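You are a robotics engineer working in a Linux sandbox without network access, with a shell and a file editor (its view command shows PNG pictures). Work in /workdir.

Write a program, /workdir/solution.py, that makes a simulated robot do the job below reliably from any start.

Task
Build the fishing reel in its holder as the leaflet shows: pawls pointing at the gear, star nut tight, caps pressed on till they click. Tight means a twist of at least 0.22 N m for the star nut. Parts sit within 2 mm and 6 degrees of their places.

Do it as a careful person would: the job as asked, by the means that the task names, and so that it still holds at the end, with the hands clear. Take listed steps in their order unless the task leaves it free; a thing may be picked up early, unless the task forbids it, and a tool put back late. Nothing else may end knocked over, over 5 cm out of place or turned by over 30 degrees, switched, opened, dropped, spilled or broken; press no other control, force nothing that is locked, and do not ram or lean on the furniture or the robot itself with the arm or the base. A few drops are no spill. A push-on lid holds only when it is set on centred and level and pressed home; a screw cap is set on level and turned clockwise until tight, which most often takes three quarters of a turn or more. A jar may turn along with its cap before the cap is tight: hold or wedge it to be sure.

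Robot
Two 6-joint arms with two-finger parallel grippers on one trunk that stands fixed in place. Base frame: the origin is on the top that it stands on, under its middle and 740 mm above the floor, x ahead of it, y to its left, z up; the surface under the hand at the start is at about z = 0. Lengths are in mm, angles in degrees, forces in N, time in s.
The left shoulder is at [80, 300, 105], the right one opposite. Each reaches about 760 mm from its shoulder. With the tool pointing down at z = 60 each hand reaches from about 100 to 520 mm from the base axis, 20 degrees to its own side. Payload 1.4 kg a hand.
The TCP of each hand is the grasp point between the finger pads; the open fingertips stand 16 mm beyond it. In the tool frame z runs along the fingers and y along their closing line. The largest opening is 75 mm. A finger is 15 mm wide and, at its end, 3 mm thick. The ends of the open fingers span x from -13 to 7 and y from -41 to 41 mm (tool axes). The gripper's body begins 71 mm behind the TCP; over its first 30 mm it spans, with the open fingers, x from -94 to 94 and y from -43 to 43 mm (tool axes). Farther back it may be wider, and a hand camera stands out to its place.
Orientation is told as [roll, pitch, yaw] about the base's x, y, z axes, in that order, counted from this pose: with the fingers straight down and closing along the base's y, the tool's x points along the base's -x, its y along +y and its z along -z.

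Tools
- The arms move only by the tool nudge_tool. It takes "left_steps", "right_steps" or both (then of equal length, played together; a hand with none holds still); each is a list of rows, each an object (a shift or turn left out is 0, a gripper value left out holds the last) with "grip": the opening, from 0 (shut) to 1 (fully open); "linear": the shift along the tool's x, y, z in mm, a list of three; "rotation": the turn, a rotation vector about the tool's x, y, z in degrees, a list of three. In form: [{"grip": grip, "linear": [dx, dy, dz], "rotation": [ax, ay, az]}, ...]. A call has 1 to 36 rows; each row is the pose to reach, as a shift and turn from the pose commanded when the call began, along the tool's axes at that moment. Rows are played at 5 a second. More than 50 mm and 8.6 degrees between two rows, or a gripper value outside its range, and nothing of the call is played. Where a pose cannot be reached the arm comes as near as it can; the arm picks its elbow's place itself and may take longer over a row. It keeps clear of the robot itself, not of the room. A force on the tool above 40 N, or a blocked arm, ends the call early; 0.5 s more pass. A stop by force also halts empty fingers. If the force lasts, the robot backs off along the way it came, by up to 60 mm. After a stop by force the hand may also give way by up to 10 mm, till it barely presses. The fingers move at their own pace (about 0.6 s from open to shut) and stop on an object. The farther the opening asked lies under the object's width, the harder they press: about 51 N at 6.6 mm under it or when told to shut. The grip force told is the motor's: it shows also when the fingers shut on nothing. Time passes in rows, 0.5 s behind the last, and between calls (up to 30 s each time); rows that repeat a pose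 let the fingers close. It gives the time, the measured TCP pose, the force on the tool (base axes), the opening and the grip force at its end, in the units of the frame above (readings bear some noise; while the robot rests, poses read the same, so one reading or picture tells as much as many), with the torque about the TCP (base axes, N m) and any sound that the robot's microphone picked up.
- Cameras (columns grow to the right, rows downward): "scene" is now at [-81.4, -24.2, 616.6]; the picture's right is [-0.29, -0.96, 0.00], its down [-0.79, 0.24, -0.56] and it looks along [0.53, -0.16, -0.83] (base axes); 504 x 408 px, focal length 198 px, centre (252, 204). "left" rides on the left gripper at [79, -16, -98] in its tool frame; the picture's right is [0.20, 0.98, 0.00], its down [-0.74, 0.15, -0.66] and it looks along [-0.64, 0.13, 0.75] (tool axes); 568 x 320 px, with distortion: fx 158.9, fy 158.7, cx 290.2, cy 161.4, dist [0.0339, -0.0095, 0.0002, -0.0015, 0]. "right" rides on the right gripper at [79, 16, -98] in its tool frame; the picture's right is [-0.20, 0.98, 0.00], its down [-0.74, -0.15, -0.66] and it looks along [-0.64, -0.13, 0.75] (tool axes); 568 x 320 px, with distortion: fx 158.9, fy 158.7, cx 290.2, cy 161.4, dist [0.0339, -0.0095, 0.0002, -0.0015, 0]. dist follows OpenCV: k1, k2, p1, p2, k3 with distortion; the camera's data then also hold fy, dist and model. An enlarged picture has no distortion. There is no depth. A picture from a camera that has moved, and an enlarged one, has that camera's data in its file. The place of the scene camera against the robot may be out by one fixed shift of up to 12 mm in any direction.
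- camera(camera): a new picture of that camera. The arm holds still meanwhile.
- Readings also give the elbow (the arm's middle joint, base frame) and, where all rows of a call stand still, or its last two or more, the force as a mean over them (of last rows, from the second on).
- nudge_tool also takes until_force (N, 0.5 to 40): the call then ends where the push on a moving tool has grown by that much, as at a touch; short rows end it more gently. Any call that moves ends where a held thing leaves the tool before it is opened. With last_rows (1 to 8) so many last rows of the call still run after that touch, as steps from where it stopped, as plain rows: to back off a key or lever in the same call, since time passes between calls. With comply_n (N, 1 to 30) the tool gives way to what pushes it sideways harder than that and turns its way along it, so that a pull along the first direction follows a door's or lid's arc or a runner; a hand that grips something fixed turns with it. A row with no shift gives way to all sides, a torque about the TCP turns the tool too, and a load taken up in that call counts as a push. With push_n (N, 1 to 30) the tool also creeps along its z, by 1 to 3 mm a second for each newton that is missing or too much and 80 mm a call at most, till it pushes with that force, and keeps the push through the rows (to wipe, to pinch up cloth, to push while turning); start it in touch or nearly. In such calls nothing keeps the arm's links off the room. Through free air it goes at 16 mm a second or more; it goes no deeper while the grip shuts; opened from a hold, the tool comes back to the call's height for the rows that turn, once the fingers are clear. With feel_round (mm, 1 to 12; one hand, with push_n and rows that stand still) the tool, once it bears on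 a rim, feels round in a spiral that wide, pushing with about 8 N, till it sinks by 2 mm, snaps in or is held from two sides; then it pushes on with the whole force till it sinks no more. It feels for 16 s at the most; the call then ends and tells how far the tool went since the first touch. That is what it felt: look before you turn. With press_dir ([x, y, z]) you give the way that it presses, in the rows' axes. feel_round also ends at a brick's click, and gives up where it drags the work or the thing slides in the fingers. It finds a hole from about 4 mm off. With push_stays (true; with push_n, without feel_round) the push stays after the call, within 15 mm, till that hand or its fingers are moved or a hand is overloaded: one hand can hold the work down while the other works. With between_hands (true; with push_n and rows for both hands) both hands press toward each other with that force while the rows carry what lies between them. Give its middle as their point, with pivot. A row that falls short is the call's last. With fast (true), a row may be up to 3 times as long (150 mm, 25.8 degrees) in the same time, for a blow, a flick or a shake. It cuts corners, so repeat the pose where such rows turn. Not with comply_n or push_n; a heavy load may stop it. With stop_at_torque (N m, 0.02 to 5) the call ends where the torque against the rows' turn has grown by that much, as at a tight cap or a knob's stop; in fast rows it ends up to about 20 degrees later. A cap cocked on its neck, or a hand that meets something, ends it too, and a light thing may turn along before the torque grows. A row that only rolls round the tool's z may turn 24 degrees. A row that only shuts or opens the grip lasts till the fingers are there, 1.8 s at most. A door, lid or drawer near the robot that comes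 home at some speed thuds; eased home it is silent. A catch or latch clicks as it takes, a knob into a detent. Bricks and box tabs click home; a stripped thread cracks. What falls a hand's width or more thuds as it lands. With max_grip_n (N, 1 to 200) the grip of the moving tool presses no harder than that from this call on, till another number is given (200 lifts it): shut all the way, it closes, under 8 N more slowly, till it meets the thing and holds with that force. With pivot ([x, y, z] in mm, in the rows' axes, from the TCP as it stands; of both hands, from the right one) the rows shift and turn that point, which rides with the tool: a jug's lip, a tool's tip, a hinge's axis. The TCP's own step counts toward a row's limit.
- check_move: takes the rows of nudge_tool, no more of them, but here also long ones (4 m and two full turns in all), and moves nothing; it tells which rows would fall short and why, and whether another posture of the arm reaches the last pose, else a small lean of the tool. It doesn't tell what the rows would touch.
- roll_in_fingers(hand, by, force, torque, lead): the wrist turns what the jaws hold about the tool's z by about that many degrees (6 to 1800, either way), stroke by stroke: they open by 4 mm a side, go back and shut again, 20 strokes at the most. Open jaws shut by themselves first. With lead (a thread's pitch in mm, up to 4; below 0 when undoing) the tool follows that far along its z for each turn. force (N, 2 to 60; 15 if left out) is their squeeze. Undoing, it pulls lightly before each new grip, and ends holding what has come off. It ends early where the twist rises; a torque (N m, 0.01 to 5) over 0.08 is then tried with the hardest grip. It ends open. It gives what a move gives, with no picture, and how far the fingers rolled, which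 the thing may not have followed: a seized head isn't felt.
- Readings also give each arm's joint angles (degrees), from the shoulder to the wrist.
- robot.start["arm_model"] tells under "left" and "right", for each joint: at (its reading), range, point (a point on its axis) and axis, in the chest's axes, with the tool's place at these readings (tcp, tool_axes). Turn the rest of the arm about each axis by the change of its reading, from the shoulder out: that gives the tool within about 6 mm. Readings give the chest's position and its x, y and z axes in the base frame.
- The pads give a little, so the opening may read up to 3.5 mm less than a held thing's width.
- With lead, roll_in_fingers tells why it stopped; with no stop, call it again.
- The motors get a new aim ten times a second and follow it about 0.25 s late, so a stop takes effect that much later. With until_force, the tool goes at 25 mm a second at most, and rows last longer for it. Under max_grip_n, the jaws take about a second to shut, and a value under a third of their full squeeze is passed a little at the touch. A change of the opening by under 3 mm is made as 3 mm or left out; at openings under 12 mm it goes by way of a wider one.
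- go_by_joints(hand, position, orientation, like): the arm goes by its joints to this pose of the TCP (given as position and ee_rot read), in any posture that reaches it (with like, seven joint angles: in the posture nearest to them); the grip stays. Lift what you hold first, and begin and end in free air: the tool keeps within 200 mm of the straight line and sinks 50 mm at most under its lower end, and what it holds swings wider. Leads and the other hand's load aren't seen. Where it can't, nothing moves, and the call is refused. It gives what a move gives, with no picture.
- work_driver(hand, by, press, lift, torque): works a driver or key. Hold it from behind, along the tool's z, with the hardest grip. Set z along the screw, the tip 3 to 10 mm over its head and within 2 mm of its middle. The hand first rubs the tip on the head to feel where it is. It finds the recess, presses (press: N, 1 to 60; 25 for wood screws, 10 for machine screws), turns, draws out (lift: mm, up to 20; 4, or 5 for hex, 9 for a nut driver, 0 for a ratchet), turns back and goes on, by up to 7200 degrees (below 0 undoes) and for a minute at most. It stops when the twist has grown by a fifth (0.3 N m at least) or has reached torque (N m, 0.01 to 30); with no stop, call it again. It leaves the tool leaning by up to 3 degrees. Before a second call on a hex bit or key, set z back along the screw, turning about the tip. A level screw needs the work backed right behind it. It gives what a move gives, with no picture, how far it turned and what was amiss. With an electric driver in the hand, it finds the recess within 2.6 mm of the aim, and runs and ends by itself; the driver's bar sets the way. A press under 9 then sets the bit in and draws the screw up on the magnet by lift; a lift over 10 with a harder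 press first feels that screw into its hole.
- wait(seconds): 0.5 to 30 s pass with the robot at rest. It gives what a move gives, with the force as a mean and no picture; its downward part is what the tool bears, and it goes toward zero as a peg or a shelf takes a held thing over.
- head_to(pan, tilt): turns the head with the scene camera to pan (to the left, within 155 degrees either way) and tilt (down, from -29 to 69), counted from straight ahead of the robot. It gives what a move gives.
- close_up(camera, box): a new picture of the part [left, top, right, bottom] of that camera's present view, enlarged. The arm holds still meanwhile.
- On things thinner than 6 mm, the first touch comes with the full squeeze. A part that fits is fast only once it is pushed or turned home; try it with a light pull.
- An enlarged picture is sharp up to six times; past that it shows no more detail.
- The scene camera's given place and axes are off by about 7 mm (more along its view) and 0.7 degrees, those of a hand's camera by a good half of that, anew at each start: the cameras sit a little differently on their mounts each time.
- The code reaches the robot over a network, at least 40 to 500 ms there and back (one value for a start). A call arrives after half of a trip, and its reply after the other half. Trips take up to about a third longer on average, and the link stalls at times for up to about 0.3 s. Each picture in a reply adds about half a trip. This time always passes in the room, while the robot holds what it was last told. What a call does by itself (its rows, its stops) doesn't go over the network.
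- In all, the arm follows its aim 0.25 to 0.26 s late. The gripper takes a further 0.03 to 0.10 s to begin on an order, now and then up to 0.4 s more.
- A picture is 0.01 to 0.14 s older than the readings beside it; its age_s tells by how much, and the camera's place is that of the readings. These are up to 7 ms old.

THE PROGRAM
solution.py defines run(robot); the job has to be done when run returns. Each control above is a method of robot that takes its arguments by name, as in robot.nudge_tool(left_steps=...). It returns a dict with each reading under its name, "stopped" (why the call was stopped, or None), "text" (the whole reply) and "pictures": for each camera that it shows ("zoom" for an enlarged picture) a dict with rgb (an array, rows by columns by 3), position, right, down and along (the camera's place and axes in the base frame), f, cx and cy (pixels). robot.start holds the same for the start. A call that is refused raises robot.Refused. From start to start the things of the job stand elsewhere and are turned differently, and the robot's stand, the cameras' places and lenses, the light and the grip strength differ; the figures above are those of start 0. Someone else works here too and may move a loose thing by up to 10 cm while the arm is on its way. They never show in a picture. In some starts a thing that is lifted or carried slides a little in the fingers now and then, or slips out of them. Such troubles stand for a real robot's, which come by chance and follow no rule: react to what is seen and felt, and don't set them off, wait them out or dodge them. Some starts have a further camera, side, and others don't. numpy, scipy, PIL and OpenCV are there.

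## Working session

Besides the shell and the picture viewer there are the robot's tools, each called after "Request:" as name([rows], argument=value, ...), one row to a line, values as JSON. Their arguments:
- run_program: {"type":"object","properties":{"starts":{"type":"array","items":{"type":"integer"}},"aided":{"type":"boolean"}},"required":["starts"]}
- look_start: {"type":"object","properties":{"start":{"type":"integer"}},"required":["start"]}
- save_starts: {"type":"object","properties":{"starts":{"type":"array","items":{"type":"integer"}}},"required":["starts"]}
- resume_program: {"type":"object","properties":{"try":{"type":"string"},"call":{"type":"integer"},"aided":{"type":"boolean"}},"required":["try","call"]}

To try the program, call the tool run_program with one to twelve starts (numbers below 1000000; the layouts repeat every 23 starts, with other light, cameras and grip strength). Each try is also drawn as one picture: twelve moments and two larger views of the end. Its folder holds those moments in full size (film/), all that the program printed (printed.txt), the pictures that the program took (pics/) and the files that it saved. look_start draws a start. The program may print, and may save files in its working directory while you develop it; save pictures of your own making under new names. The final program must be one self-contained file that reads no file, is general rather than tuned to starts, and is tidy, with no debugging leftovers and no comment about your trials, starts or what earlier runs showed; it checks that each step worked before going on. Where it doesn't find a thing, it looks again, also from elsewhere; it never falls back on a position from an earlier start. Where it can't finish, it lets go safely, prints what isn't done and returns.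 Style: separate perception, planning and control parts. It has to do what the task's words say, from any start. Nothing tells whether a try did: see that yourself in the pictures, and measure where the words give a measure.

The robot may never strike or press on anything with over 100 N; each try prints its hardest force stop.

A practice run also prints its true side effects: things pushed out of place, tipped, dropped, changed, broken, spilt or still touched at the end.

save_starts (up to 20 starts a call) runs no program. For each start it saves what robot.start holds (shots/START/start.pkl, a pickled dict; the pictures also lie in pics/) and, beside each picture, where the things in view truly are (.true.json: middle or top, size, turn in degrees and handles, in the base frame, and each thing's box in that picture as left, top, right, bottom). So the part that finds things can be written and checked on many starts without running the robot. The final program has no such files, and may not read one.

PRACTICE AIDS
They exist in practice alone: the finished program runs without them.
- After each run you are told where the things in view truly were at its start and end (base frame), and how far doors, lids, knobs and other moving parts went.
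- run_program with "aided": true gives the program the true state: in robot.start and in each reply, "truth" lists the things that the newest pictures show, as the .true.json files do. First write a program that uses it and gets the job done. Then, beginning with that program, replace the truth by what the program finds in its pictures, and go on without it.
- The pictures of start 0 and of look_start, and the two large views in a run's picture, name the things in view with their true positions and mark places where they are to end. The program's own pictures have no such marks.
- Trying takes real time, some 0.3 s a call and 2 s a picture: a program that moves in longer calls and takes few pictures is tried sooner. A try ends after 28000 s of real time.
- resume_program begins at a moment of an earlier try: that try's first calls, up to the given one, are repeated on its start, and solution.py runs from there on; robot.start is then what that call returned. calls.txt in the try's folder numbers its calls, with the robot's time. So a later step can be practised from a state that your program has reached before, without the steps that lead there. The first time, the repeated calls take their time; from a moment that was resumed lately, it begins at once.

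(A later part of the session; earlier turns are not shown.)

```bash
cd /workdir && cat src/60_control.py src/45_hand_eye.py
```

```text
# ======================================================================================================
# Control: moving an arm
# ======================================================================================================

FULL_OPENING = 75.0
USUAL_TRAIL = np.array([0.2, 0.62, 0.38, 0.3, 0.43, 0.22])
MOST_SAG = np.array([0.15, 1.0, 1.0, 1.0, 0.4, 0.3])
JOINT_STIFFNESS = np.array([80.0, 80.0, 80.0, 10.0, 10.0, 10.0])


class Trouble(Exception):
    """A step went wrong, and has to be begun again."""


class Arm:
    """Moves one arm. Friction makes each joint trail its aim, so the aim is put ahead by what was seen of that."""

    def __init__(self, robot, side):
        self.robot, self.side = robot, side
        self.posture = Posture(side, robot.start)
        self.linkage = self.posture.linkage
        self.eye = HandEye(robot, self.posture)
        self.aim = self.posture.read.copy()
        self.trail = USUAL_TRAIL * [[-1], [1]]
        self.aim_known = True
        self.push = 0.0
        self.clicks = 0
        self.reply = robot.start
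        self.load = self.grasp = None

    @property
    def tool(self):
        return self.posture.tool

    @property
    def gap(self):
        return self.posture.gap

    def note(self, reply):
        self.reply = reply
        self.posture.note(reply)
        self.clicks += "click" in reply["text"]
        if self.load:
            self.load.pose = self.tool @ self.grasp.part

    def play(self, aims, opening=None, **options):
        """Plays rows of joint aims; tells whether all were played."""
        aims = np.clip(aims, LOWEST_JOINTS + 0.3, HIGHEST_JOINTS - 0.3)
        aims[:, 2] = np.maximum(aims[:, 2], FOREARM_BEND + 1)
        for first in range(0, len(aims), 36):
            back = self.linkage.tool(self.aim).inverse()
            steps = [back @ self.linkage.tool(aim) for aim in aims[first:first + 36]]
            rows = [{"linear": step.p.tolist(), "rotation": rotation_vector(step.R).tolist()} for step in steps]
            if opening is not None:
                rows[0]["grip"] = float(np.clip(opening / FULL_OPENING, 0, 1))
            self.note(self.robot.nudge_tool(**{self.side + "_steps": rows}, **options))
            self.aim = aims[first:first + 36][-1]
            refused = "out of reach" in self.reply["text"] or "would meet" in self.reply["text"]
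            if refused:
                self.posture.shunned.append(self.tool)
            if refused or self.reply["stopped"]:
                self.aim, self.aim_known, self.push = self.posture.read.copy(), False, 0.0
                return False
        return True

    def follow(self, path, opening=None, free=False, push=0.0, **options):
        """Goes through joint readings, pushing down with some force by the end.

        After a slow move through free air, it notes how far each joint trails.
        """
        self.find_aim()
        middle, half = self.trail.mean(0), (self.trail[1] - self.trail[0]) / 2
        lead, last, aims = np.clip((self.ahead - middle) / half, -1, 1), self.posture.read, []
        for joints, force in zip(path, np.linspace(self.push, push, len(path) + 1)[1:]):
            lead, last = np.clip(lead + (joints - last) / 0.06, -1, 1), joints
            aims.append(joints + middle + lead * half + self.bend(joints, force))
        self.push = push
        done = self.play(self.in_steps(aims + aims[-1:]), opening, **options)
        if done and free and not push:
            surprise = np.clip(self.ahead - middle - lead * half, -0.3, 0.3) * (np.abs(lead) > 0.99)
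            middle = np.clip(middle + 0.25 * surprise, -MOST_SAG, MOST_SAG)
            half = np.clip(half + 0.2 * surprise * lead, 0.4 * USUAL_TRAIL, 2.5 * USUAL_TRAIL)
            self.trail = middle + half * [[-1], [1]]
        return done

    @property
    def ahead(self):
        """How far the aim is ahead of the joints, apart from what the load and the push need."""
        return self.aim - self.posture.read - self.bend(self.posture.read, self.push)

    def bend(self, joints, push):
        """How far the aim has to be ahead of the joints for the hand to bear its load and push down with a force."""
        force = (self.load.kind.weight if self.load else 0.0) - push
        levers = np.degrees(self.linkage.twist(joints, self.linkage.tool(joints)((0, 0, 12)))[2]) / 1000
        return np.degrees(levers * force / JOINT_STIFFNESS)

    def in_steps(self, aims):
        """Puts in rows where two aims lie too far apart."""
        rows = [self.aim]
        for aim in aims:
            a, b = self.linkage.tool(rows[-1]), self.linkage.tool(aim)
            rows += list(np.linspace(rows[-1], aim, 2 + int(max(norm(a.p - b.p) / 44, a.turn_to(b) / 7.8)))[1:])
        return np.array(rows[1:])

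    def travel(self, stations, opening=None, pace=40.0):
        """Goes by the joints from station to station, slowing down at each."""
        path, last = [], self.posture.read
        for station in stations:
            poses = [self.linkage.tool(joints) for joints in np.linspace(last, station, 7)]
            rows = sum(max(norm(a.p - b.p) / pace, a.turn_to(b) / 7.0) for a, b in zip(poses, poses[1:]))
            if rows > 0.02:
                share = np.linspace(0, 1, 2 + math.ceil(1.25 * rows))[1:]
                share = share - np.sin(2 * math.pi * share) / (8 * math.pi)
                path += [last + part * (station - last) for part in share]
            last = station
        if not self.follow(path or [last], opening):
            raise Trouble("the arm was stopped on its way")

    def slide(self, tool, pace=8.0, opening=None, free=True, push=0.0):
        """Takes the tool straight to a pose, by so many mm a row."""
        start = self.tool
        count = max(1, math.ceil(max(norm(tool.p - start.p) / pace, start.turn_to(tool) / 5)))
        shares_of_way = list(np.linspace(0, 1, count + 1)[1:-1]) + [1 - 0.3 / count] * (count > 1) + [1.0]
        return self.follow([self.posture.nearest_joints(start.toward(tool, share))[0] for share in shares_of_way],
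                           opening, free and pace <= 10, push)

    def swing(self, tool, about, angle, push=0.0):
        """Turns the tool from a pose about an upright axis."""
        angles = np.linspace(0, angle, 1 + math.ceil(abs(angle) / 7.5))[1:]
        return self.follow([self.posture.nearest_joints(tool.turned(rot_z(a), about))[0] for a in angles], push=push)

    @property
    def twist(self):
        """The torque against a clockwise turn."""
        return float(self.reply[self.side + "_ft_torque"][2])

    def settle(self, tool, point=(0, 0, FINGERTIP), within=0.45, tries=4):
        """Goes to a pose again and again, till a point of the tool lies right above or at its place."""
        for _ in range(tries):
            miss = tool(point) - self.tool(point)
            if norm(miss[:2]) < within and abs(miss[2]) < max(within, 1.2) and self.tool.turn_to(tool) < max(within, 0.8):
                return
            self.slide(tool)

    def lower(self, tool, step=9.0):
        """Sinks to a pose by short steps; tells whether nothing held the hand or its load up."""
        for _ in range(30):
            height = max(self.tool.p[2] - tool.p[2] - step, 0.0)
            self.slide(tool.raised(height), 5.0, free=False)
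            if self.tool.p[2] - tool.p[2] - height > (3.5 if height == 0 else 0.6 * step):
                return False
            if height == 0:
                return True
        return False

    def touch_down(self, tool, beyond=8.0):
        """Sinks through a pose till the hand or its load is held up; tells whether it was."""
        for depth in np.arange(2.5, beyond + 0.1, 2.0):
            self.slide(tool.raised(-depth), 4.0, free=False)
            if self.tool.p[2] - (tool.p[2] - depth) > 1.7:
                return True
        return False

    def press(self, tool, firmest, beyond=3.0):
        """Goes down the line through a pose, pushing the harder the less it sinks, till it sinks no more."""
        push = 0.0
        for _ in range(40):
            before = self.tool.p[2]
            if not self.slide(tool.raised(before - 6 - tool.p[2]), 3.0, free=False, push=push):
                return
            sunk = before - self.tool.p[2]
            if sunk < 0.4 and push >= firmest or self.tool.p[2] < tool.p[2] - beyond:
                return
            push = min(push + max(5 - sunk, 0.0), firmest)

    def relax(self):
        """Aims the joints at where they are."""
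        self.push = 0.0
        self.play(self.in_steps(list(np.linspace(self.aim, self.posture.read + self.trail.mean(0), 3)[1:])))

    def open(self, opening):
        self.play(np.array([self.aim] * 2), opening)

    def close(self, force):
        self.play(np.array([self.aim] * 3), 0.0, max_grip_n=force)

    def find_aim(self):
        """After a stop the aim is not known exactly; an absolute move to where the hand is sets it anew."""
        if not self.aim_known:
            aim = self.linkage.tool(self.aim)
            axes = aim.R @ TOOL_DOWN
            angles = [bearing_of((axes[2, 2], axes[2, 1])), -math.degrees(math.asin(axes[2, 0])), bearing_of(axes[:, 0])]
            try:
                self.note(self.robot.go_by_joints(hand=self.side, position=aim.p.tolist(), orientation=angles,
                                                  like=list(self.reply[self.side + "_joint angles"])))
                self.aim_known = True
            except self.robot.Refused:
                pass

# ======================================================================================================
# Perception: where a hand truly is, and what its camera sees
# ======================================================================================================

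JOINT_ERRORS = np.array([0.35, 0.35, 0.4, 2.8, 1.8, 1.6])
ERROR_DRIFT = np.array([0.04, 0.06, 0.06, 0.3, 0.2, 0.2, 0.8, 0.8, 1.0])


class Posture:
    """An arm's joint readings, and a running estimate of how far the true joints and the true tool are off them.

    The tool's position is read rightly where the arm starts; its orientation isn't.
    """

    def __init__(self, side, start):
        self.linkage = Linkage(side)
        self.read = self.gap = None
        self.shunned = []
        self.note(start)
        effect = np.vstack([np.eye(6), -self.linkage.twist(self.read, self.linkage.tool(self.read).p)[:3]]) * JOINT_ERRORS
        self.first_covariance = effect @ effect.T + np.diag((1.5 * ERROR_DRIFT) ** 2)
        self.errors, self.covariance = np.zeros(9), self.first_covariance

    def note(self, reply):
        side = self.linkage.side
        roll, pitch, yaw = reply[side + "_ee_rot"]
        read = self.linkage.solve(Pose(reply[side + "_position"], rot_z(yaw) @ rot_y(pitch) @ rot_x(roll) @ TOOL_DOWN))[0]
        if self.read is not None:
            change = np.abs(read - self.read).max()
            self.covariance = self.covariance + np.diag(ERROR_DRIFT ** 2) * min(change / 60 + 0.02 * (change > 0.1), 1.0)
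        self.read, self.gap = read, float(reply[side + "_finger_gap"])

    @property
    def tool(self):
        return self.tool_at(self.read)

    def tool_at(self, read):
        return self.linkage.tool(read + self.errors[:6]).shifted(self.errors[6:])

    def nearest_joints(self, tool):
        """The readings that bring the tool nearest to a pose, and how much room they have to the arm's limits."""
        joints, short = self.linkage.solve(tool.shifted(-self.errors[6:]))
        joints = joints - self.errors[:6]
        room = min((joints - LOWEST_JOINTS).min(), (HIGHEST_JOINTS - joints).min(), joints[2] - FOREARM_BEND, -2 * short)
        return np.clip(joints, LOWEST_JOINTS + 1, HIGHEST_JOINTS - 1), room

    def effect_at(self, point):
        return np.hstack([self.linkage.twist(self.read + self.errors[:6], point), np.eye(6)[:, :3]])

    def unsure_at(self, point):
        effect = self.effect_at(point)[:2]
        return math.sqrt(np.linalg.eigvalsh(effect @ self.covariance @ effect.T)[-1])

    def doubt_anew(self):
        self.covariance = self.covariance + self.first_covariance + np.diag((3 * ERROR_DRIFT) ** 2)

    def felt(self, point, height):
        """Takes in that a point of the hand touches something at a known height."""
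        effect = self.effect_at(point)[2]
        gain = self.covariance @ effect / (effect @ self.covariance @ effect + 0.3 ** 2)
        self.errors = self.errors + gain * (height - point[2])
        self.covariance = self.covariance - np.outer(gain, effect @ self.covariance)

    def blockers(self):
        """The arm, for views of other cameras."""
        return [(Shape(self.linkage.links(self.read + self.errors[:6])), Pose()), (hand_shape(round(self.gap)), self.tool),
                (camera_shape(self.linkage.sign), self.tool)]


class HandEye:
    """A hand's camera. Its views are told in the tool's frame."""

    def __init__(self, robot, posture):
        self.posture = posture
        self.camera = Camera(robot, posture.linkage.side)
        self.mount = posture.tool.inverse() @ self.camera.told

    def view(self, points, zoom):
        """A view of some points of the base frame, or None if they are out of sight."""
        pictures = self.camera.take(self.posture.tool @ self.mount, points, zoom)
        if not pictures:
            return None
        return View.stitched(pictures, self.mount, [(hand_shape(round(self.posture.gap, 1)), Pose())])

    def calibrate(self):
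        """Finds the camera's true place on the hand from the fingertips in its picture; tells if it could."""
        hand = hand_shape(round(self.posture.gap, 1))
        view = self.view(self.posture.tool([(x, y, z) for x, z in ((0, 25), (0, -25)) for y in (-55, 55)]), 3.0)
        view.blockers = []
        doubt = Doubt(spread(8, 0.4), about=self.mount.p)
        poses = [Pose(depth * self.mount.axis) for depth in range(-20, 21, 4)]
        coarse = view.shrunk(0.5)
        fits = [refine([coarse], hand, pose, Pose(), doubt)
                for pose in slide_search(coarse, hand, poses, 15, keep=5, in_plane=False)]
        if not fits:
            return False
        fit = refine([view], hand, max(fits, key=lambda fit: fit.score).pose, Pose(), doubt, widths=(2, 1.2, 1), spacing=3)
        if fit.score > 0.4:
            self.mount = fit.pose.inverse() @ self.mount
        return fit.score > 0.4

    def follow(self, view, thing, others=(), least=0.3, play=None, yaw_play=3.0, finest=8.0):
        """Finds a known thing in a view, and returns its pose in the tool's frame or None.

        This corrects both the thing's place and the idea of where the hand is.
        """
        shape, posture = thing.kind.shape, self.posture
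        world = view.moved(posture.tool)
        about = thing.pose.inverse()(thing.middle)
        effect = posture.effect_at(thing.middle)
        play = max(thing.unsure, 1.0) if play is None else play
        own = spread((play, play, 0.01), (0.01, 0.01, 40.0 if shape.marks else yaw_play))
        ray = np.concatenate([unit(thing.middle - world.pose.p), np.zeros(3)])
        coarseness = norm(thing.middle - world.pose.p) / shape.radius
        total = effect @ posture.covariance @ effect.T + own + spread(0.1, 0.1 + 0.1 * coarseness)
        reach = np.clip(2 + 3 * math.sqrt(np.linalg.eigvalsh(total[:3, :3])[-1]), 4, 45)
        total += np.outer(ray, ray) * (0.3 * coarseness) ** 2
        turns = np.arange(-2 * yaw_play, 2 * yaw_play + 1, 6.0) if thing.kind.period and yaw_play > 5 else [0.0]
        fit = locate(world, shape, [thing.pose.turned(rot_z(turn)) for turn in turns], reach, Doubt(total, about),
                     others, thing.pose, finest)
        off = np.concatenate([fit.pose(about) - thing.middle, rotation_vector(fit.pose.R @ thing.pose.R.T)])
        pull = np.linalg.solve(total, off)
        if fit.score < least or fit.count < 15 or off @ pull > 80 * fit.score ** 2:
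            return None
        if reach > 10 and thing.kind not in LARGE_KINDS and painted_share(world, thing.kind, fit.pose) < 0.5:
            return None
        seen_at = posture.tool.inverse() @ fit.pose
        gain = posture.covariance @ effect.T @ np.linalg.inv(total)
        posture.errors = posture.errors - gain @ off
        posture.covariance = posture.covariance - gain @ (total - np.linalg.inv(fit.information)) @ gain.T
        moved = own @ pull
        thing.pose = thing.pose.turned(rot_z(moved[5]), thing.middle).shifted(flat(moved))
        thing.unsure = min(thing.unsure, max(2.0, posture.unsure_at(thing.middle)))
        return seen_at

    def look_round(self, scene, point, reach, zoom=2.5):
        """Brings the scene up to date around a point: finds the known things again, and notes new ones."""
        view = self.view([point + share * reach * way for way in round_directions(12) for share in (0.1, 0.6, 1)], zoom)
        if view is None:
            return []
        self.clear_cells(scene, view, point, reach)
        world = view.moved(self.posture.tool)
        seen = [thing for thing in scene.near(point, reach) if thing.kind is not LEAFLET and thing.state != FITTED
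                and len(world.outline(*thing.placed)[0]) > 6]
        poses = {}
        for thing in sorted(seen, key=lambda thing: (thing.kind not in LARGE_KINDS, -thing.merit)):
            others = [other.placed for other in scene.near(thing.pose.p, 120, [thing]) if other.unsure < 3]
            if thing.kind in LARGE_KINDS or thing.merit > 0.45:
                poses[thing] = self.follow(view, thing, others, 0.35 if thing.kind in LARGE_KINDS else 0.5, finest=4.0)
        confirmed = [thing for thing in poses if poses[thing]]
        finder = Finder(view.moved(self.posture.tool))
        finder.explain(FEET, Pose(), 8)
        for thing in scene.near(point, reach + 200):
            if thing.kind is REST and any(washer not in confirmed for washer in scene.loose(WASHER)):
                continue
            if thing in confirmed:
                finder.explain(thing.kind.shape, self.posture.tool @ poses[thing], 2)
            elif thing.state != LOOSE or thing.kind in LARGE_KINDS and thing not in seen:
                finder.explain(*thing.placed, 8)
        scene.drop_absent(finder, confirmed)
        for kind in (PLATE, SPOOL):
            if scene.one(kind) in [None] + [thing for thing in seen if thing not in confirmed]:
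                sighting = finder.large(kind, point, reach)
                if sighting and sighting.merit > 0.3:
                    confirmed.append(self.take_in(scene, sighting))
                    finder.explain(kind.shape, sighting.pose)
        for sighting in finder.small(SMALL_KINDS, lambda place: norm(flat(place - point)) < reach + 20):
            confirmed.append(self.take_in(scene, sighting))
        scene.map_clutter()
        return confirmed

    def take_in(self, scene, sighting):
        return scene.take_in(sighting, math.hypot(2.0, self.posture.unsure_at(sighting.pose.p)), True)

    def clear_cells(self, scene, view, point, reach):
        colours = Finder(view.moved(self.posture.tool)).from_above(CELLS)
        near = np.hypot(*(CELLS - point)[..., :2].transpose(2, 0, 1)) < reach + 50
        scene.bare |= ndimage.binary_erosion(colours == TABLE, iterations=2) & near

    def held(self, view, kind, expected, shift, turn, others):
        """Fits a thing between the fingers. Its doubt is told along the hand's way, the closing line and its own axis."""
        way = unit(np.cross([0, 1, 0], expected.axis))
        axes = np.array([way, np.cross(expected.axis, way), expected.axis]).T
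        doubt = Doubt(spread(shift, turn, axes), about=expected.inverse()([0, 0, 10]))
        return locate(view, kind.shape, [expected], 2 + 2 * max(shift), doubt, others, expected, 8.0)
```

```bash
cd /workdir && cat src/25_parts.py src/42_scene.py
```

```text
# ======================================================================================================
# The things of the job, and the hand
# ======================================================================================================

SPINDLE_TOP = 98.0
PAWL_PIN, PAWL_PIN_TOP = 35.0, 16.7
GUARD_PINS, GUARD_PIN_TOP = -68.2, 19.7
HANDLE_PIN, HANDLE_PIN_TOP = 41.2, 57.0
HOLDER_TOP = 18.0
REST_TOP = 15.0
FINGERTIP = 16.0
LEAFLET_TOP = 57.0


def pin(radius, chamfer, z0, z1, at):
    return Lathe([(radius, z0), (radius, z1 - chamfer), (radius - chamfer, z1)],
                 rings=[(radius - chamfer, z1, 1.5), (radius, z1 - chamfer, 0.4)], at=at, weight=1.8)


def bush(radius, height, bevel, bore, mouth, foot=1.0, printed=()):
    """A plain ring with a bevelled rim and a countersunk bore; foot tells how well its lower edge shows."""
    wall = [(radius, 0), (radius, height - bevel), (radius - bevel, height)]
    hole = [(bore, 0), (bore, height - mouth + bore), (mouth, height)]
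    rings = [(radius, 0, foot)] + [(r, z, 1.0) for r, z in wall[1:] + hole[1:]] + [(r, height, 1.5) for r in printed]
    return Shape([Lathe(wall, hole, rings)])


def guide_block(axes, inner, outer, sides, top_inner):
    def level(start, z):
        return [axes @ [r, w, z] for r, w in ((start, sides[0]), (outer, sides[0]), (outer, sides[1]), (start, sides[1]))]
    return [Block(level(inner, HOLDER_TOP), level(inner, 24), show="sides bottom"),
            Block(level(inner, 24), level(top_inner, 30), show="top sides")]


def holder_shape():
    solids = [Block.box(-80, 80, -85, 95, 0, HOLDER_TOP)]
    solids += [Block.box(80 * s, 100 * s, -7, 17, 0, 4, weight=0.3) for s in (-1, 1)]
    for direction in (35, 145, 215, 325):
        solids += guide_block(rot_z(direction), 61.3, 72, (-8, 8), 65)
    for sign in (-1, 1):
        solids += guide_block(np.diag([sign, 1, 1]), 8.7, 20, (65.5, 76.2), 12)
    return Shape(solids)


def plate_shape():
    dish = Lathe([(60, 0), (60, 15.2)], [(56.65, 5.5), (56.65, 15.2)],
                 [(60, 0, 1), (60, 15.2, 1), (56.65, 15.2, 0.6), (56.65, 5.5, 0.3)])
    spindle = Lathe([(6, 5.5), (6, 72.7), (5, 72.7), (5, 97), (4, SPINDLE_TOP)], weight=1.5,
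                    rings=[(9.05, 6.8, 1), (5, 72.7, 0.7), (5, 97, 0.5), (4, SPINDLE_TOP, 1.5)])
    pins = [pin(3.0, 1.0, 5.5, PAWL_PIN_TOP, (s * PAWL_PIN, 0)) for s in (-1, 1)]
    pins += [pin(3.45, 1.35, 4.6, GUARD_PIN_TOP, (s * 18, GUARD_PINS)) for s in (-1, 1)]
    lug, stem = Block.box(-25.7, 25.7, -76.9, -54, 0, 4.6), Block.box(-7, 7, 58, 81, 0, 12.2)
    return Shape([dish, spindle, lug, stem, Bar(-34, 34, 81, 84.6, 0, 15, 1.6, 0.7)] + pins)


def spool_shape():
    body = Lathe([(54, 0), (54, 3), (46, 3), (46, 20.5), (54, 20.5), (54, 23.65), (17.9, 23.65), (17.9, 36)],
                 [(6.4, 0), (6.4, 27.7), (12.5, 27.7), (12.5, 34.8), (13.7, 36)],
                 [(54, 0, 1), (54, 23.65, 1), (17.9, 23.65, 0.5), (17.6, 36, 1.5), (13.7, 36, 1.5),
                  (12.5, 27.7, 0.7), (6.4, 27.7, 1)])
    pins = [pin(3.95, 1.3, 23.65, HANDLE_PIN_TOP, (s * HANDLE_PIN, 0)) for s in (-1, 1)]
    dots = [Lathe([], at=38.24 * heading(a), rings=[(4.85, 23.65, 0.7)]) for a in (45, 90, 135, 225, 270, 315)]
    return Shape([body] + pins + dots, Shape(pins + dots))


def guard_shape():
    legs = [Lathe([(7, 0), (7, 15.6), (4.45, 15.6), (4.45, 32.4)], rings=[(7, 0, 0.5), (7, 15.6, 1)], at=(s * 18, 0))
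            for s in (-1, 1)]
    return Shape([Bar(-22.8, 22.8, -5.9, 5.9, 32.3, 41, 1.65, 1.5)] + legs)


def pawl_shape():
    def teardrop(radius, z):
        start = math.degrees(math.acos(radius / 15.2))
        return [(15.2, 0, z)] + [radius * heading(a) + z * UP for a in np.linspace(start, 360 - start, 15)]
    return Shape([Block(teardrop(7.4, 0), teardrop(7.4, 9), show="top"), Lines(teardrop(7.6, 0), True, 0.4),
                  Lathe([], rings=[(3.87, 9, 1), (3.3, 8.4, 0.6)])])


def gear_shape():
    teeth = np.array([(16.2 if k % 2 else 18.5) * heading(11.25 * k) for k in range(32)])
    return Shape([Lines(teeth + 8.3 * UP, True), Lines(teeth, True, 0.6),
                  Lathe([(16.2, 0), (16.2, 8.3)], [(6.2, 0), (6.2, 8.3)], weight=0),
                  Lathe([(10, 8.3), (10, 9)], [(6.2, 8.3), (6.5, 9)], [(6.5, 9, 1.5), (6.15, 8.5, 1), (10, 9, 0.2)])])


def nut_shape():
    arm = np.array([(9, -4.4, 0), (20.3, -2.35, 0), (22, 0, 0), (20.3, 2.35, 0), (9, 4.4, 0)])
    hub = Lathe([(10.7, 0), (10.7, 11)], [(5.5, 0), (5.5, 11)], [(5.5, 11, 2), (10.7, 11, 0.4), (10.7, 0, 0.5)])
    return Shape([hub] + [Block.prism((arm @ rot_z(60 * k).T)[:, :2], 1.5, 10.5, show="top bottom") for k in range(6)])


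def washer_shape(z=0.0):
    rings = [(17, z + 3, 1), (17, z, 0.5), (6.6, z + 3, 1.5), (6.6, z, 0.7)]
    return Shape([Lathe([(17, z), (17, z + 3)], [(6.6, z), (6.6, z + 3)], rings)])


def cap_shape(radius):
    return Shape([Lathe([(radius, 0), (radius, 13)], rings=[(radius, 0, 1)], rounded=radius / 2)])


def rest_shape():
    return Shape([Block.box(-30, 30, -25, 25, 0, 5), Block.box(-6.8, 6.8, -25, 25, 5, REST_TOP)])


def finger_solids(gap):
    """Both fingers in the tool's frame: wedges with a flat side toward the camera."""
    levels = [(FINGERTIP, -6.2, 6.4, 2.5), (-12.2, -26.2, 7.2, 7.05), (-25, -38, 7.35, 12.3), (-37, -58, 7.5, 17.2),
              (-50, -94, 7.7, 22.5), (-58, -94, 7.8, 25.5)]
    solids = []
    for sign in (-1, 1):
        rings = [[(x, sign * (gap / 2 + y), z) for x, y in ((far, 0), (near, 0), (near, thick), (far, thick))]
                 for z, far, near, thick in levels]
        solids += [Block(a, b, weight=0) for a, b in zip(rings, rings[1:])]
        solids += [Lines([ring[2] for ring in rings[4::-1]] + [rings[0][1]] + [ring[0] for ring in rings[:3]])]
    return solids


@functools.lru_cache(maxsize=64)
def hand_shape(gap):
    half = max(45.0, gap / 2 + 26)
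    return Shape(finger_solids(gap) + [Block.box(-95, 9, -half, half, -104, -61, weight=0)])


@functools.lru_cache(maxsize=2)
def camera_shape(sign):
    lens = (84, -17 * sign, -103)
    return Shape([Capsule((-10, 0, -114), lens, 8), Capsule(lens, lens, 21), Capsule((-44, 0, -110), (-44, 0, -140), 30)])


def feet_shape():
    """The mast's foot and the plates that the arms stand on."""
    solids = [Lathe([(50, 0), (50, 40), (44, 40), (44, 58), (31, 58), (31, 105)], rings=[(50, 0, 1)])]
    for side in (-300, 300):
        solids += [Block.box(25, 95, side - 100, side + 100, 0, 0.5, show="top")]
        solids += [Lathe([], at=(x, side + y), rings=[(3, 0, 1.5)]) for x in (40, 80) for y in (-90, -50, 50, 90)]
    return Shape(solids)


def leaflet_shape():
    board = [[(-210, y - 2, z), (210, y - 2, z), (210, y, z), (-210, y, z)] for y, z in ((-94.5, 0), (LEAFLET_TOP, 265))]
    stand = [[(-210, y0, z), (210, y0, z), (210, y1, z), (-210, y1, z)] for y0, y1, z in ((-94, 96, 0), (2, 4, 170))]
    rim = [board[0][0], board[0][1], board[1][1], board[1][0]]
    return Shape([Block(*board, weight=0), Block(*stand, weight=0), Lines(np.array(rim) - [0, 0.2, 0], True)])


FEET = feet_shape()
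MAST = Shape([Capsule((0, 0, 105), (-160, 0, 560), 20)] + [Capsule((60, y, 30), (60, y, 105), 42) for y in (-300, 300)])
HEAD = Shape([Capsule((-125, -50, 600), (-125, 50, 600), 55)])


class Kind:
    """A kind of thing. It looks the same after a turn by its period (0: it is round)."""

    def __init__(self, name, shape, paint, period=0.0, count=1, weight=0.0):
        self.name, self.shape, self.paint = name, shape, paint
        self.period, self.count, self.weight = period, count, weight

    def yaws(self, step):
        return np.arange(0, self.period, self.period / math.ceil(self.period / step)) if self.period else [0.0]


LEAFLET = Kind("leaflet", leaflet_shape(), "paper", 360)
HOLDER = Kind("holder", holder_shape(), "wood", 360)
PLATE = Kind("back plate", plate_shape(), "black", 360, weight=3.0)
PAWL = Kind("pawl", pawl_shape(), "steel", 360, 2)
GEAR = Kind("gear", gear_shape(), "brass", 22.5)
BEARING = Kind("bearing", bush(12, 8, 0.6, 6.5, 7.5, 0.4, (8.1, 10.33)), "sealed", count=2)
SPOOL = Kind("spool", spool_shape(), "red", 180, weight=1.5)
REST = Kind("washer rest", rest_shape(), "wood", 180)
WASHER = Kind("cork washer", washer_shape(), "wood")
REST_WITH_WASHER = Kind("cork washer on its rest", Shape(REST.shape.solids + washer_shape(REST_TOP).solids), "wood", 180)
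PRESSURE_PLATE = Kind("pressure plate", bush(17, 8, 0.5, 6.35, 7.35, 0.4), "steel")
SLEEVE = Kind("sleeve", bush(10, 12, 0.45, 6.4, 7.4), "black")
NUT = Kind("star nut", nut_shape(), "brass", 60)
SPINDLE_CAP = Kind("spindle cap", cap_shape(9.5), "red")
HANDLE = Kind("handle", bush(9, 25, 0.4, 4.35, 5.65), "ivory", count=2)
HANDLE_CAP = Kind("handle cap", cap_shape(8), "blue", count=2)
GUARD = Kind("line guard", guard_shape(), "steel", 180)
LARGE_KINDS = {HOLDER: 85, PLATE: 60, SPOOL: 54}
SMALL_KINDS = (PAWL, GEAR, BEARING, REST_WITH_WASHER, PRESSURE_PLATE, SLEEVE, NUT, SPINDLE_CAP, HANDLE, HANDLE_CAP, GUARD)

# ======================================================================================================
# Perception: what is known of the table
# ======================================================================================================

LOOSE, HELD, FITTED, STANDING = "loose", "held", "fitted", "standing"
CELL = 10.0
CELLS = np.dstack(np.meshgrid(np.arange(-400, 1150, CELL), np.arange(-1150, 1150, CELL), [0.0]))
CLUTTER_HEIGHT = 115.0


class Thing:
    """A thing with its pose, how far off that may be, and how well each kind suited it when it was last seen."""

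    def __init__(self, kind, pose, merits=None, unsure=5.0):
        self.kind, self.pose, self.merits, self.unsure = kind, pose, merits or {kind: 1.0}, unsure
        self.state = STANDING if kind in (LEAFLET, HOLDER, REST) else LOOSE

    @property
    def merit(self):
        return self.merits[self.kind]

    @property
    def placed(self):
        return self.kind.shape, self.pose

    @property
    def middle(self):
        return self.pose.p + self.pose.axis * min(self.kind.shape.height / 2, 20.0)


class Scene:
    """The things on the table, the cells where bare table was seen, and those that show something unknown."""

    def __init__(self):
        self.things = []
        self.bare = np.zeros(CELLS.shape[:2], bool)
        self.foreign = np.zeros(CELLS.shape[:2], bool)
        self.searched = np.zeros(CELLS.shape[:2], bool)
        self.on_table = np.zeros(CELLS.shape[:2], bool)
        self.clutter = np.zeros((0, 3))

    def all_of(self, kind, state=None):
        found = [thing for thing in self.things if thing.kind is kind and state in (None, thing.state)]
        return sorted(found, key=lambda thing: -thing.merit)

    def one(self, kind, state=None):
        return next(iter(self.all_of(kind, state)), None)

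    def loose(self, kind):
        return self.all_of(kind, LOOSE)

    def near(self, point, reach, but=()):
        return [thing for thing in self.things if thing.state != HELD and thing not in but
                and norm(flat(thing.pose.p - point)) < reach + thing.kind.shape.radius]

    def take_in(self, sighting, unsure, trusted):
        """Notes a sighting. A trusted one replaces what was thought to be there; else the better one stays."""
        kind, place = sighting.kind, sighting.pose.p
        thing = Thing(kind, Pose(flat(place), rot_z(sighting.pose.yaw)),
                      {other: merit for other, (merit, _) in sighting.guesses.items()}, unsure)
        rivals = [other for other in self.things if other.state in (LOOSE, STANDING) and (
            other.kind is kind and kind in (LEAFLET, *LARGE_KINDS) or other.kind not in (LEAFLET, HOLDER)
            and norm(flat(other.pose.p - place)) < 0.7 * (other.kind.shape.radius + kind.shape.radius) + unsure
            and (other.kind in LARGE_KINDS) == (kind in LARGE_KINDS))]
        found = [thing]
        if kind is REST_WITH_WASHER:
            found = [Thing(part, thing.pose.raised(z), {part: thing.merit}, unsure) for part, z in ((REST, 0), (WASHER, REST_TOP))]
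        if trusted or all(other.merit < thing.merit for other in rivals):
            self.things = [other for other in self.things if other not in rivals] + found
        return found[-1]

    def drop_absent(self, finder, but=()):
        """Forgets loose things whose place a view shows as bare table."""
        for thing in [thing for thing in self.things if thing.state == LOOSE and thing not in but]:
            ring = thing.pose.raised(min(thing.kind.shape.height, 16.0))(0.7 * thing.kind.shape.radius * round_directions(12))
            points = np.concatenate([ring, thing.pose(thing.kind.shape.corners[::7])])
            if np.mean(finder.from_above(points) == TABLE) > 0.95:
                self.things.remove(thing)

    def survey(self, view):
        """Takes in a view of the scene camera."""
        finder = Finder(set_on_feet(view))
        finder.explain(FEET, Pose(), 4)
        self.drop_absent(finder)
        for kind in (LEAFLET, *LARGE_KINDS):
            known = self.one(kind)
            if not known or known.state == LOOSE or known.state == STANDING and known.merit < 0.6:
                sighting = finder.leaflet() if kind is LEAFLET else finder.large(kind, (300, 0), 750)
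                if sighting and sighting.merit > 0.25:
                    self.take_in(sighting, 4.0, False)
            if self.one(kind):
                finder.explain(*self.one(kind).placed, 6)
        for thing in self.things:
            if thing.state == FITTED or thing.kind is REST and not self.loose(WASHER):
                finder.explain(*thing.placed, 6)
        for sighting in finder.small(SMALL_KINDS, within_reach):
            self.take_in(sighting, 4.0, False)
        colours = finder.from_above(CELLS)
        self.bare |= colours == TABLE
        self.searched |= ndimage.binary_erosion(colours == TABLE, np.ones((3, 3)))
        self.foreign |= (colours != UNSEEN) & (finder.view.sample(finder.explained, finder.view.project(CELLS)) == 0)
        self.map_clutter()

    def least_searched(self):
        """The place with the most table around it where a part may have been missed, or None."""
        open_cells = self.on_table & ~self.searched & within_reach(CELLS)
        for shape, pose in [(FEET, Pose())] + [thing.placed for thing in self.things if thing.state != HELD]:
            open_cells &= (shape.distances(pose.inverse()(CELLS.reshape(-1, 3))) > 25).reshape(open_cells.shape)
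        weights = np.where(self.unknown, 0.05, 1.0) * open_cells
        density = cv2.GaussianBlur(weights, (0, 0), 60 / CELL) * open_cells
        return CELLS.reshape(-1, 3)[density.argmax()] if density.max() > 0.002 else None

    def map_clutter(self):
        """Unknown things on the table count as boxes that stand on the cells where it was never seen."""
        labels, _ = ndimage.label(ndimage.binary_opening(self.bare, iterations=2))
        table = np.zeros(self.bare.shape, np.uint8)
        main = labels == 1 + np.argmax(np.bincount(labels.ravel(), minlength=2)[1:])
        if main.any():
            cv2.fillConvexPoly(table, cv2.convexHull(np.argwhere(main)[:, ::-1].astype(np.int32)), 1)
        self.on_table = ndimage.binary_erosion(table, iterations=2)
        unknown = self.foreign & ~self.bare & self.on_table
        for shape, pose in [(FEET, Pose())] + [thing.placed for thing in self.things if thing.state != HELD]:
            unknown &= (shape.distances(pose.inverse()(CELLS.reshape(-1, 3))) > 25).reshape(unknown.shape)
        self.unknown = unknown = ndimage.binary_opening(unknown, np.ones((4, 4)))
        self.things = [thing for thing in self.things if thing.merit > 0.5 or thing.state != LOOSE or thing.kind in LARGE_KINDS
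                       or ndimage.binary_erosion(~unknown & self.on_table, iterations=1)[cell_of(thing.pose.p)]]
        rim = CELLS[ndimage.binary_dilation(unknown) & ~ndimage.binary_erosion(unknown)]
        self.clutter = np.concatenate([CELLS[unknown] + CLUTTER_HEIGHT * UP]
                                      + [rim + z * UP for z in np.linspace(5, CLUTTER_HEIGHT, 8)])


def cell_of(points):
    index = np.round((np.asarray(points)[..., :2] - CELLS[0, 0, :2]) / CELL).astype(int)
    index = np.clip(index, 0, np.array(CELLS.shape[1::-1]) - 1)
    return index[..., 1], index[..., 0]


def within_reach(point):
    x, y = point[..., 0], point[..., 1]
    return (np.hypot(x - 60, np.abs(y) - 300) < 880) & (x > 0.6 * np.abs(y) - 400)
```

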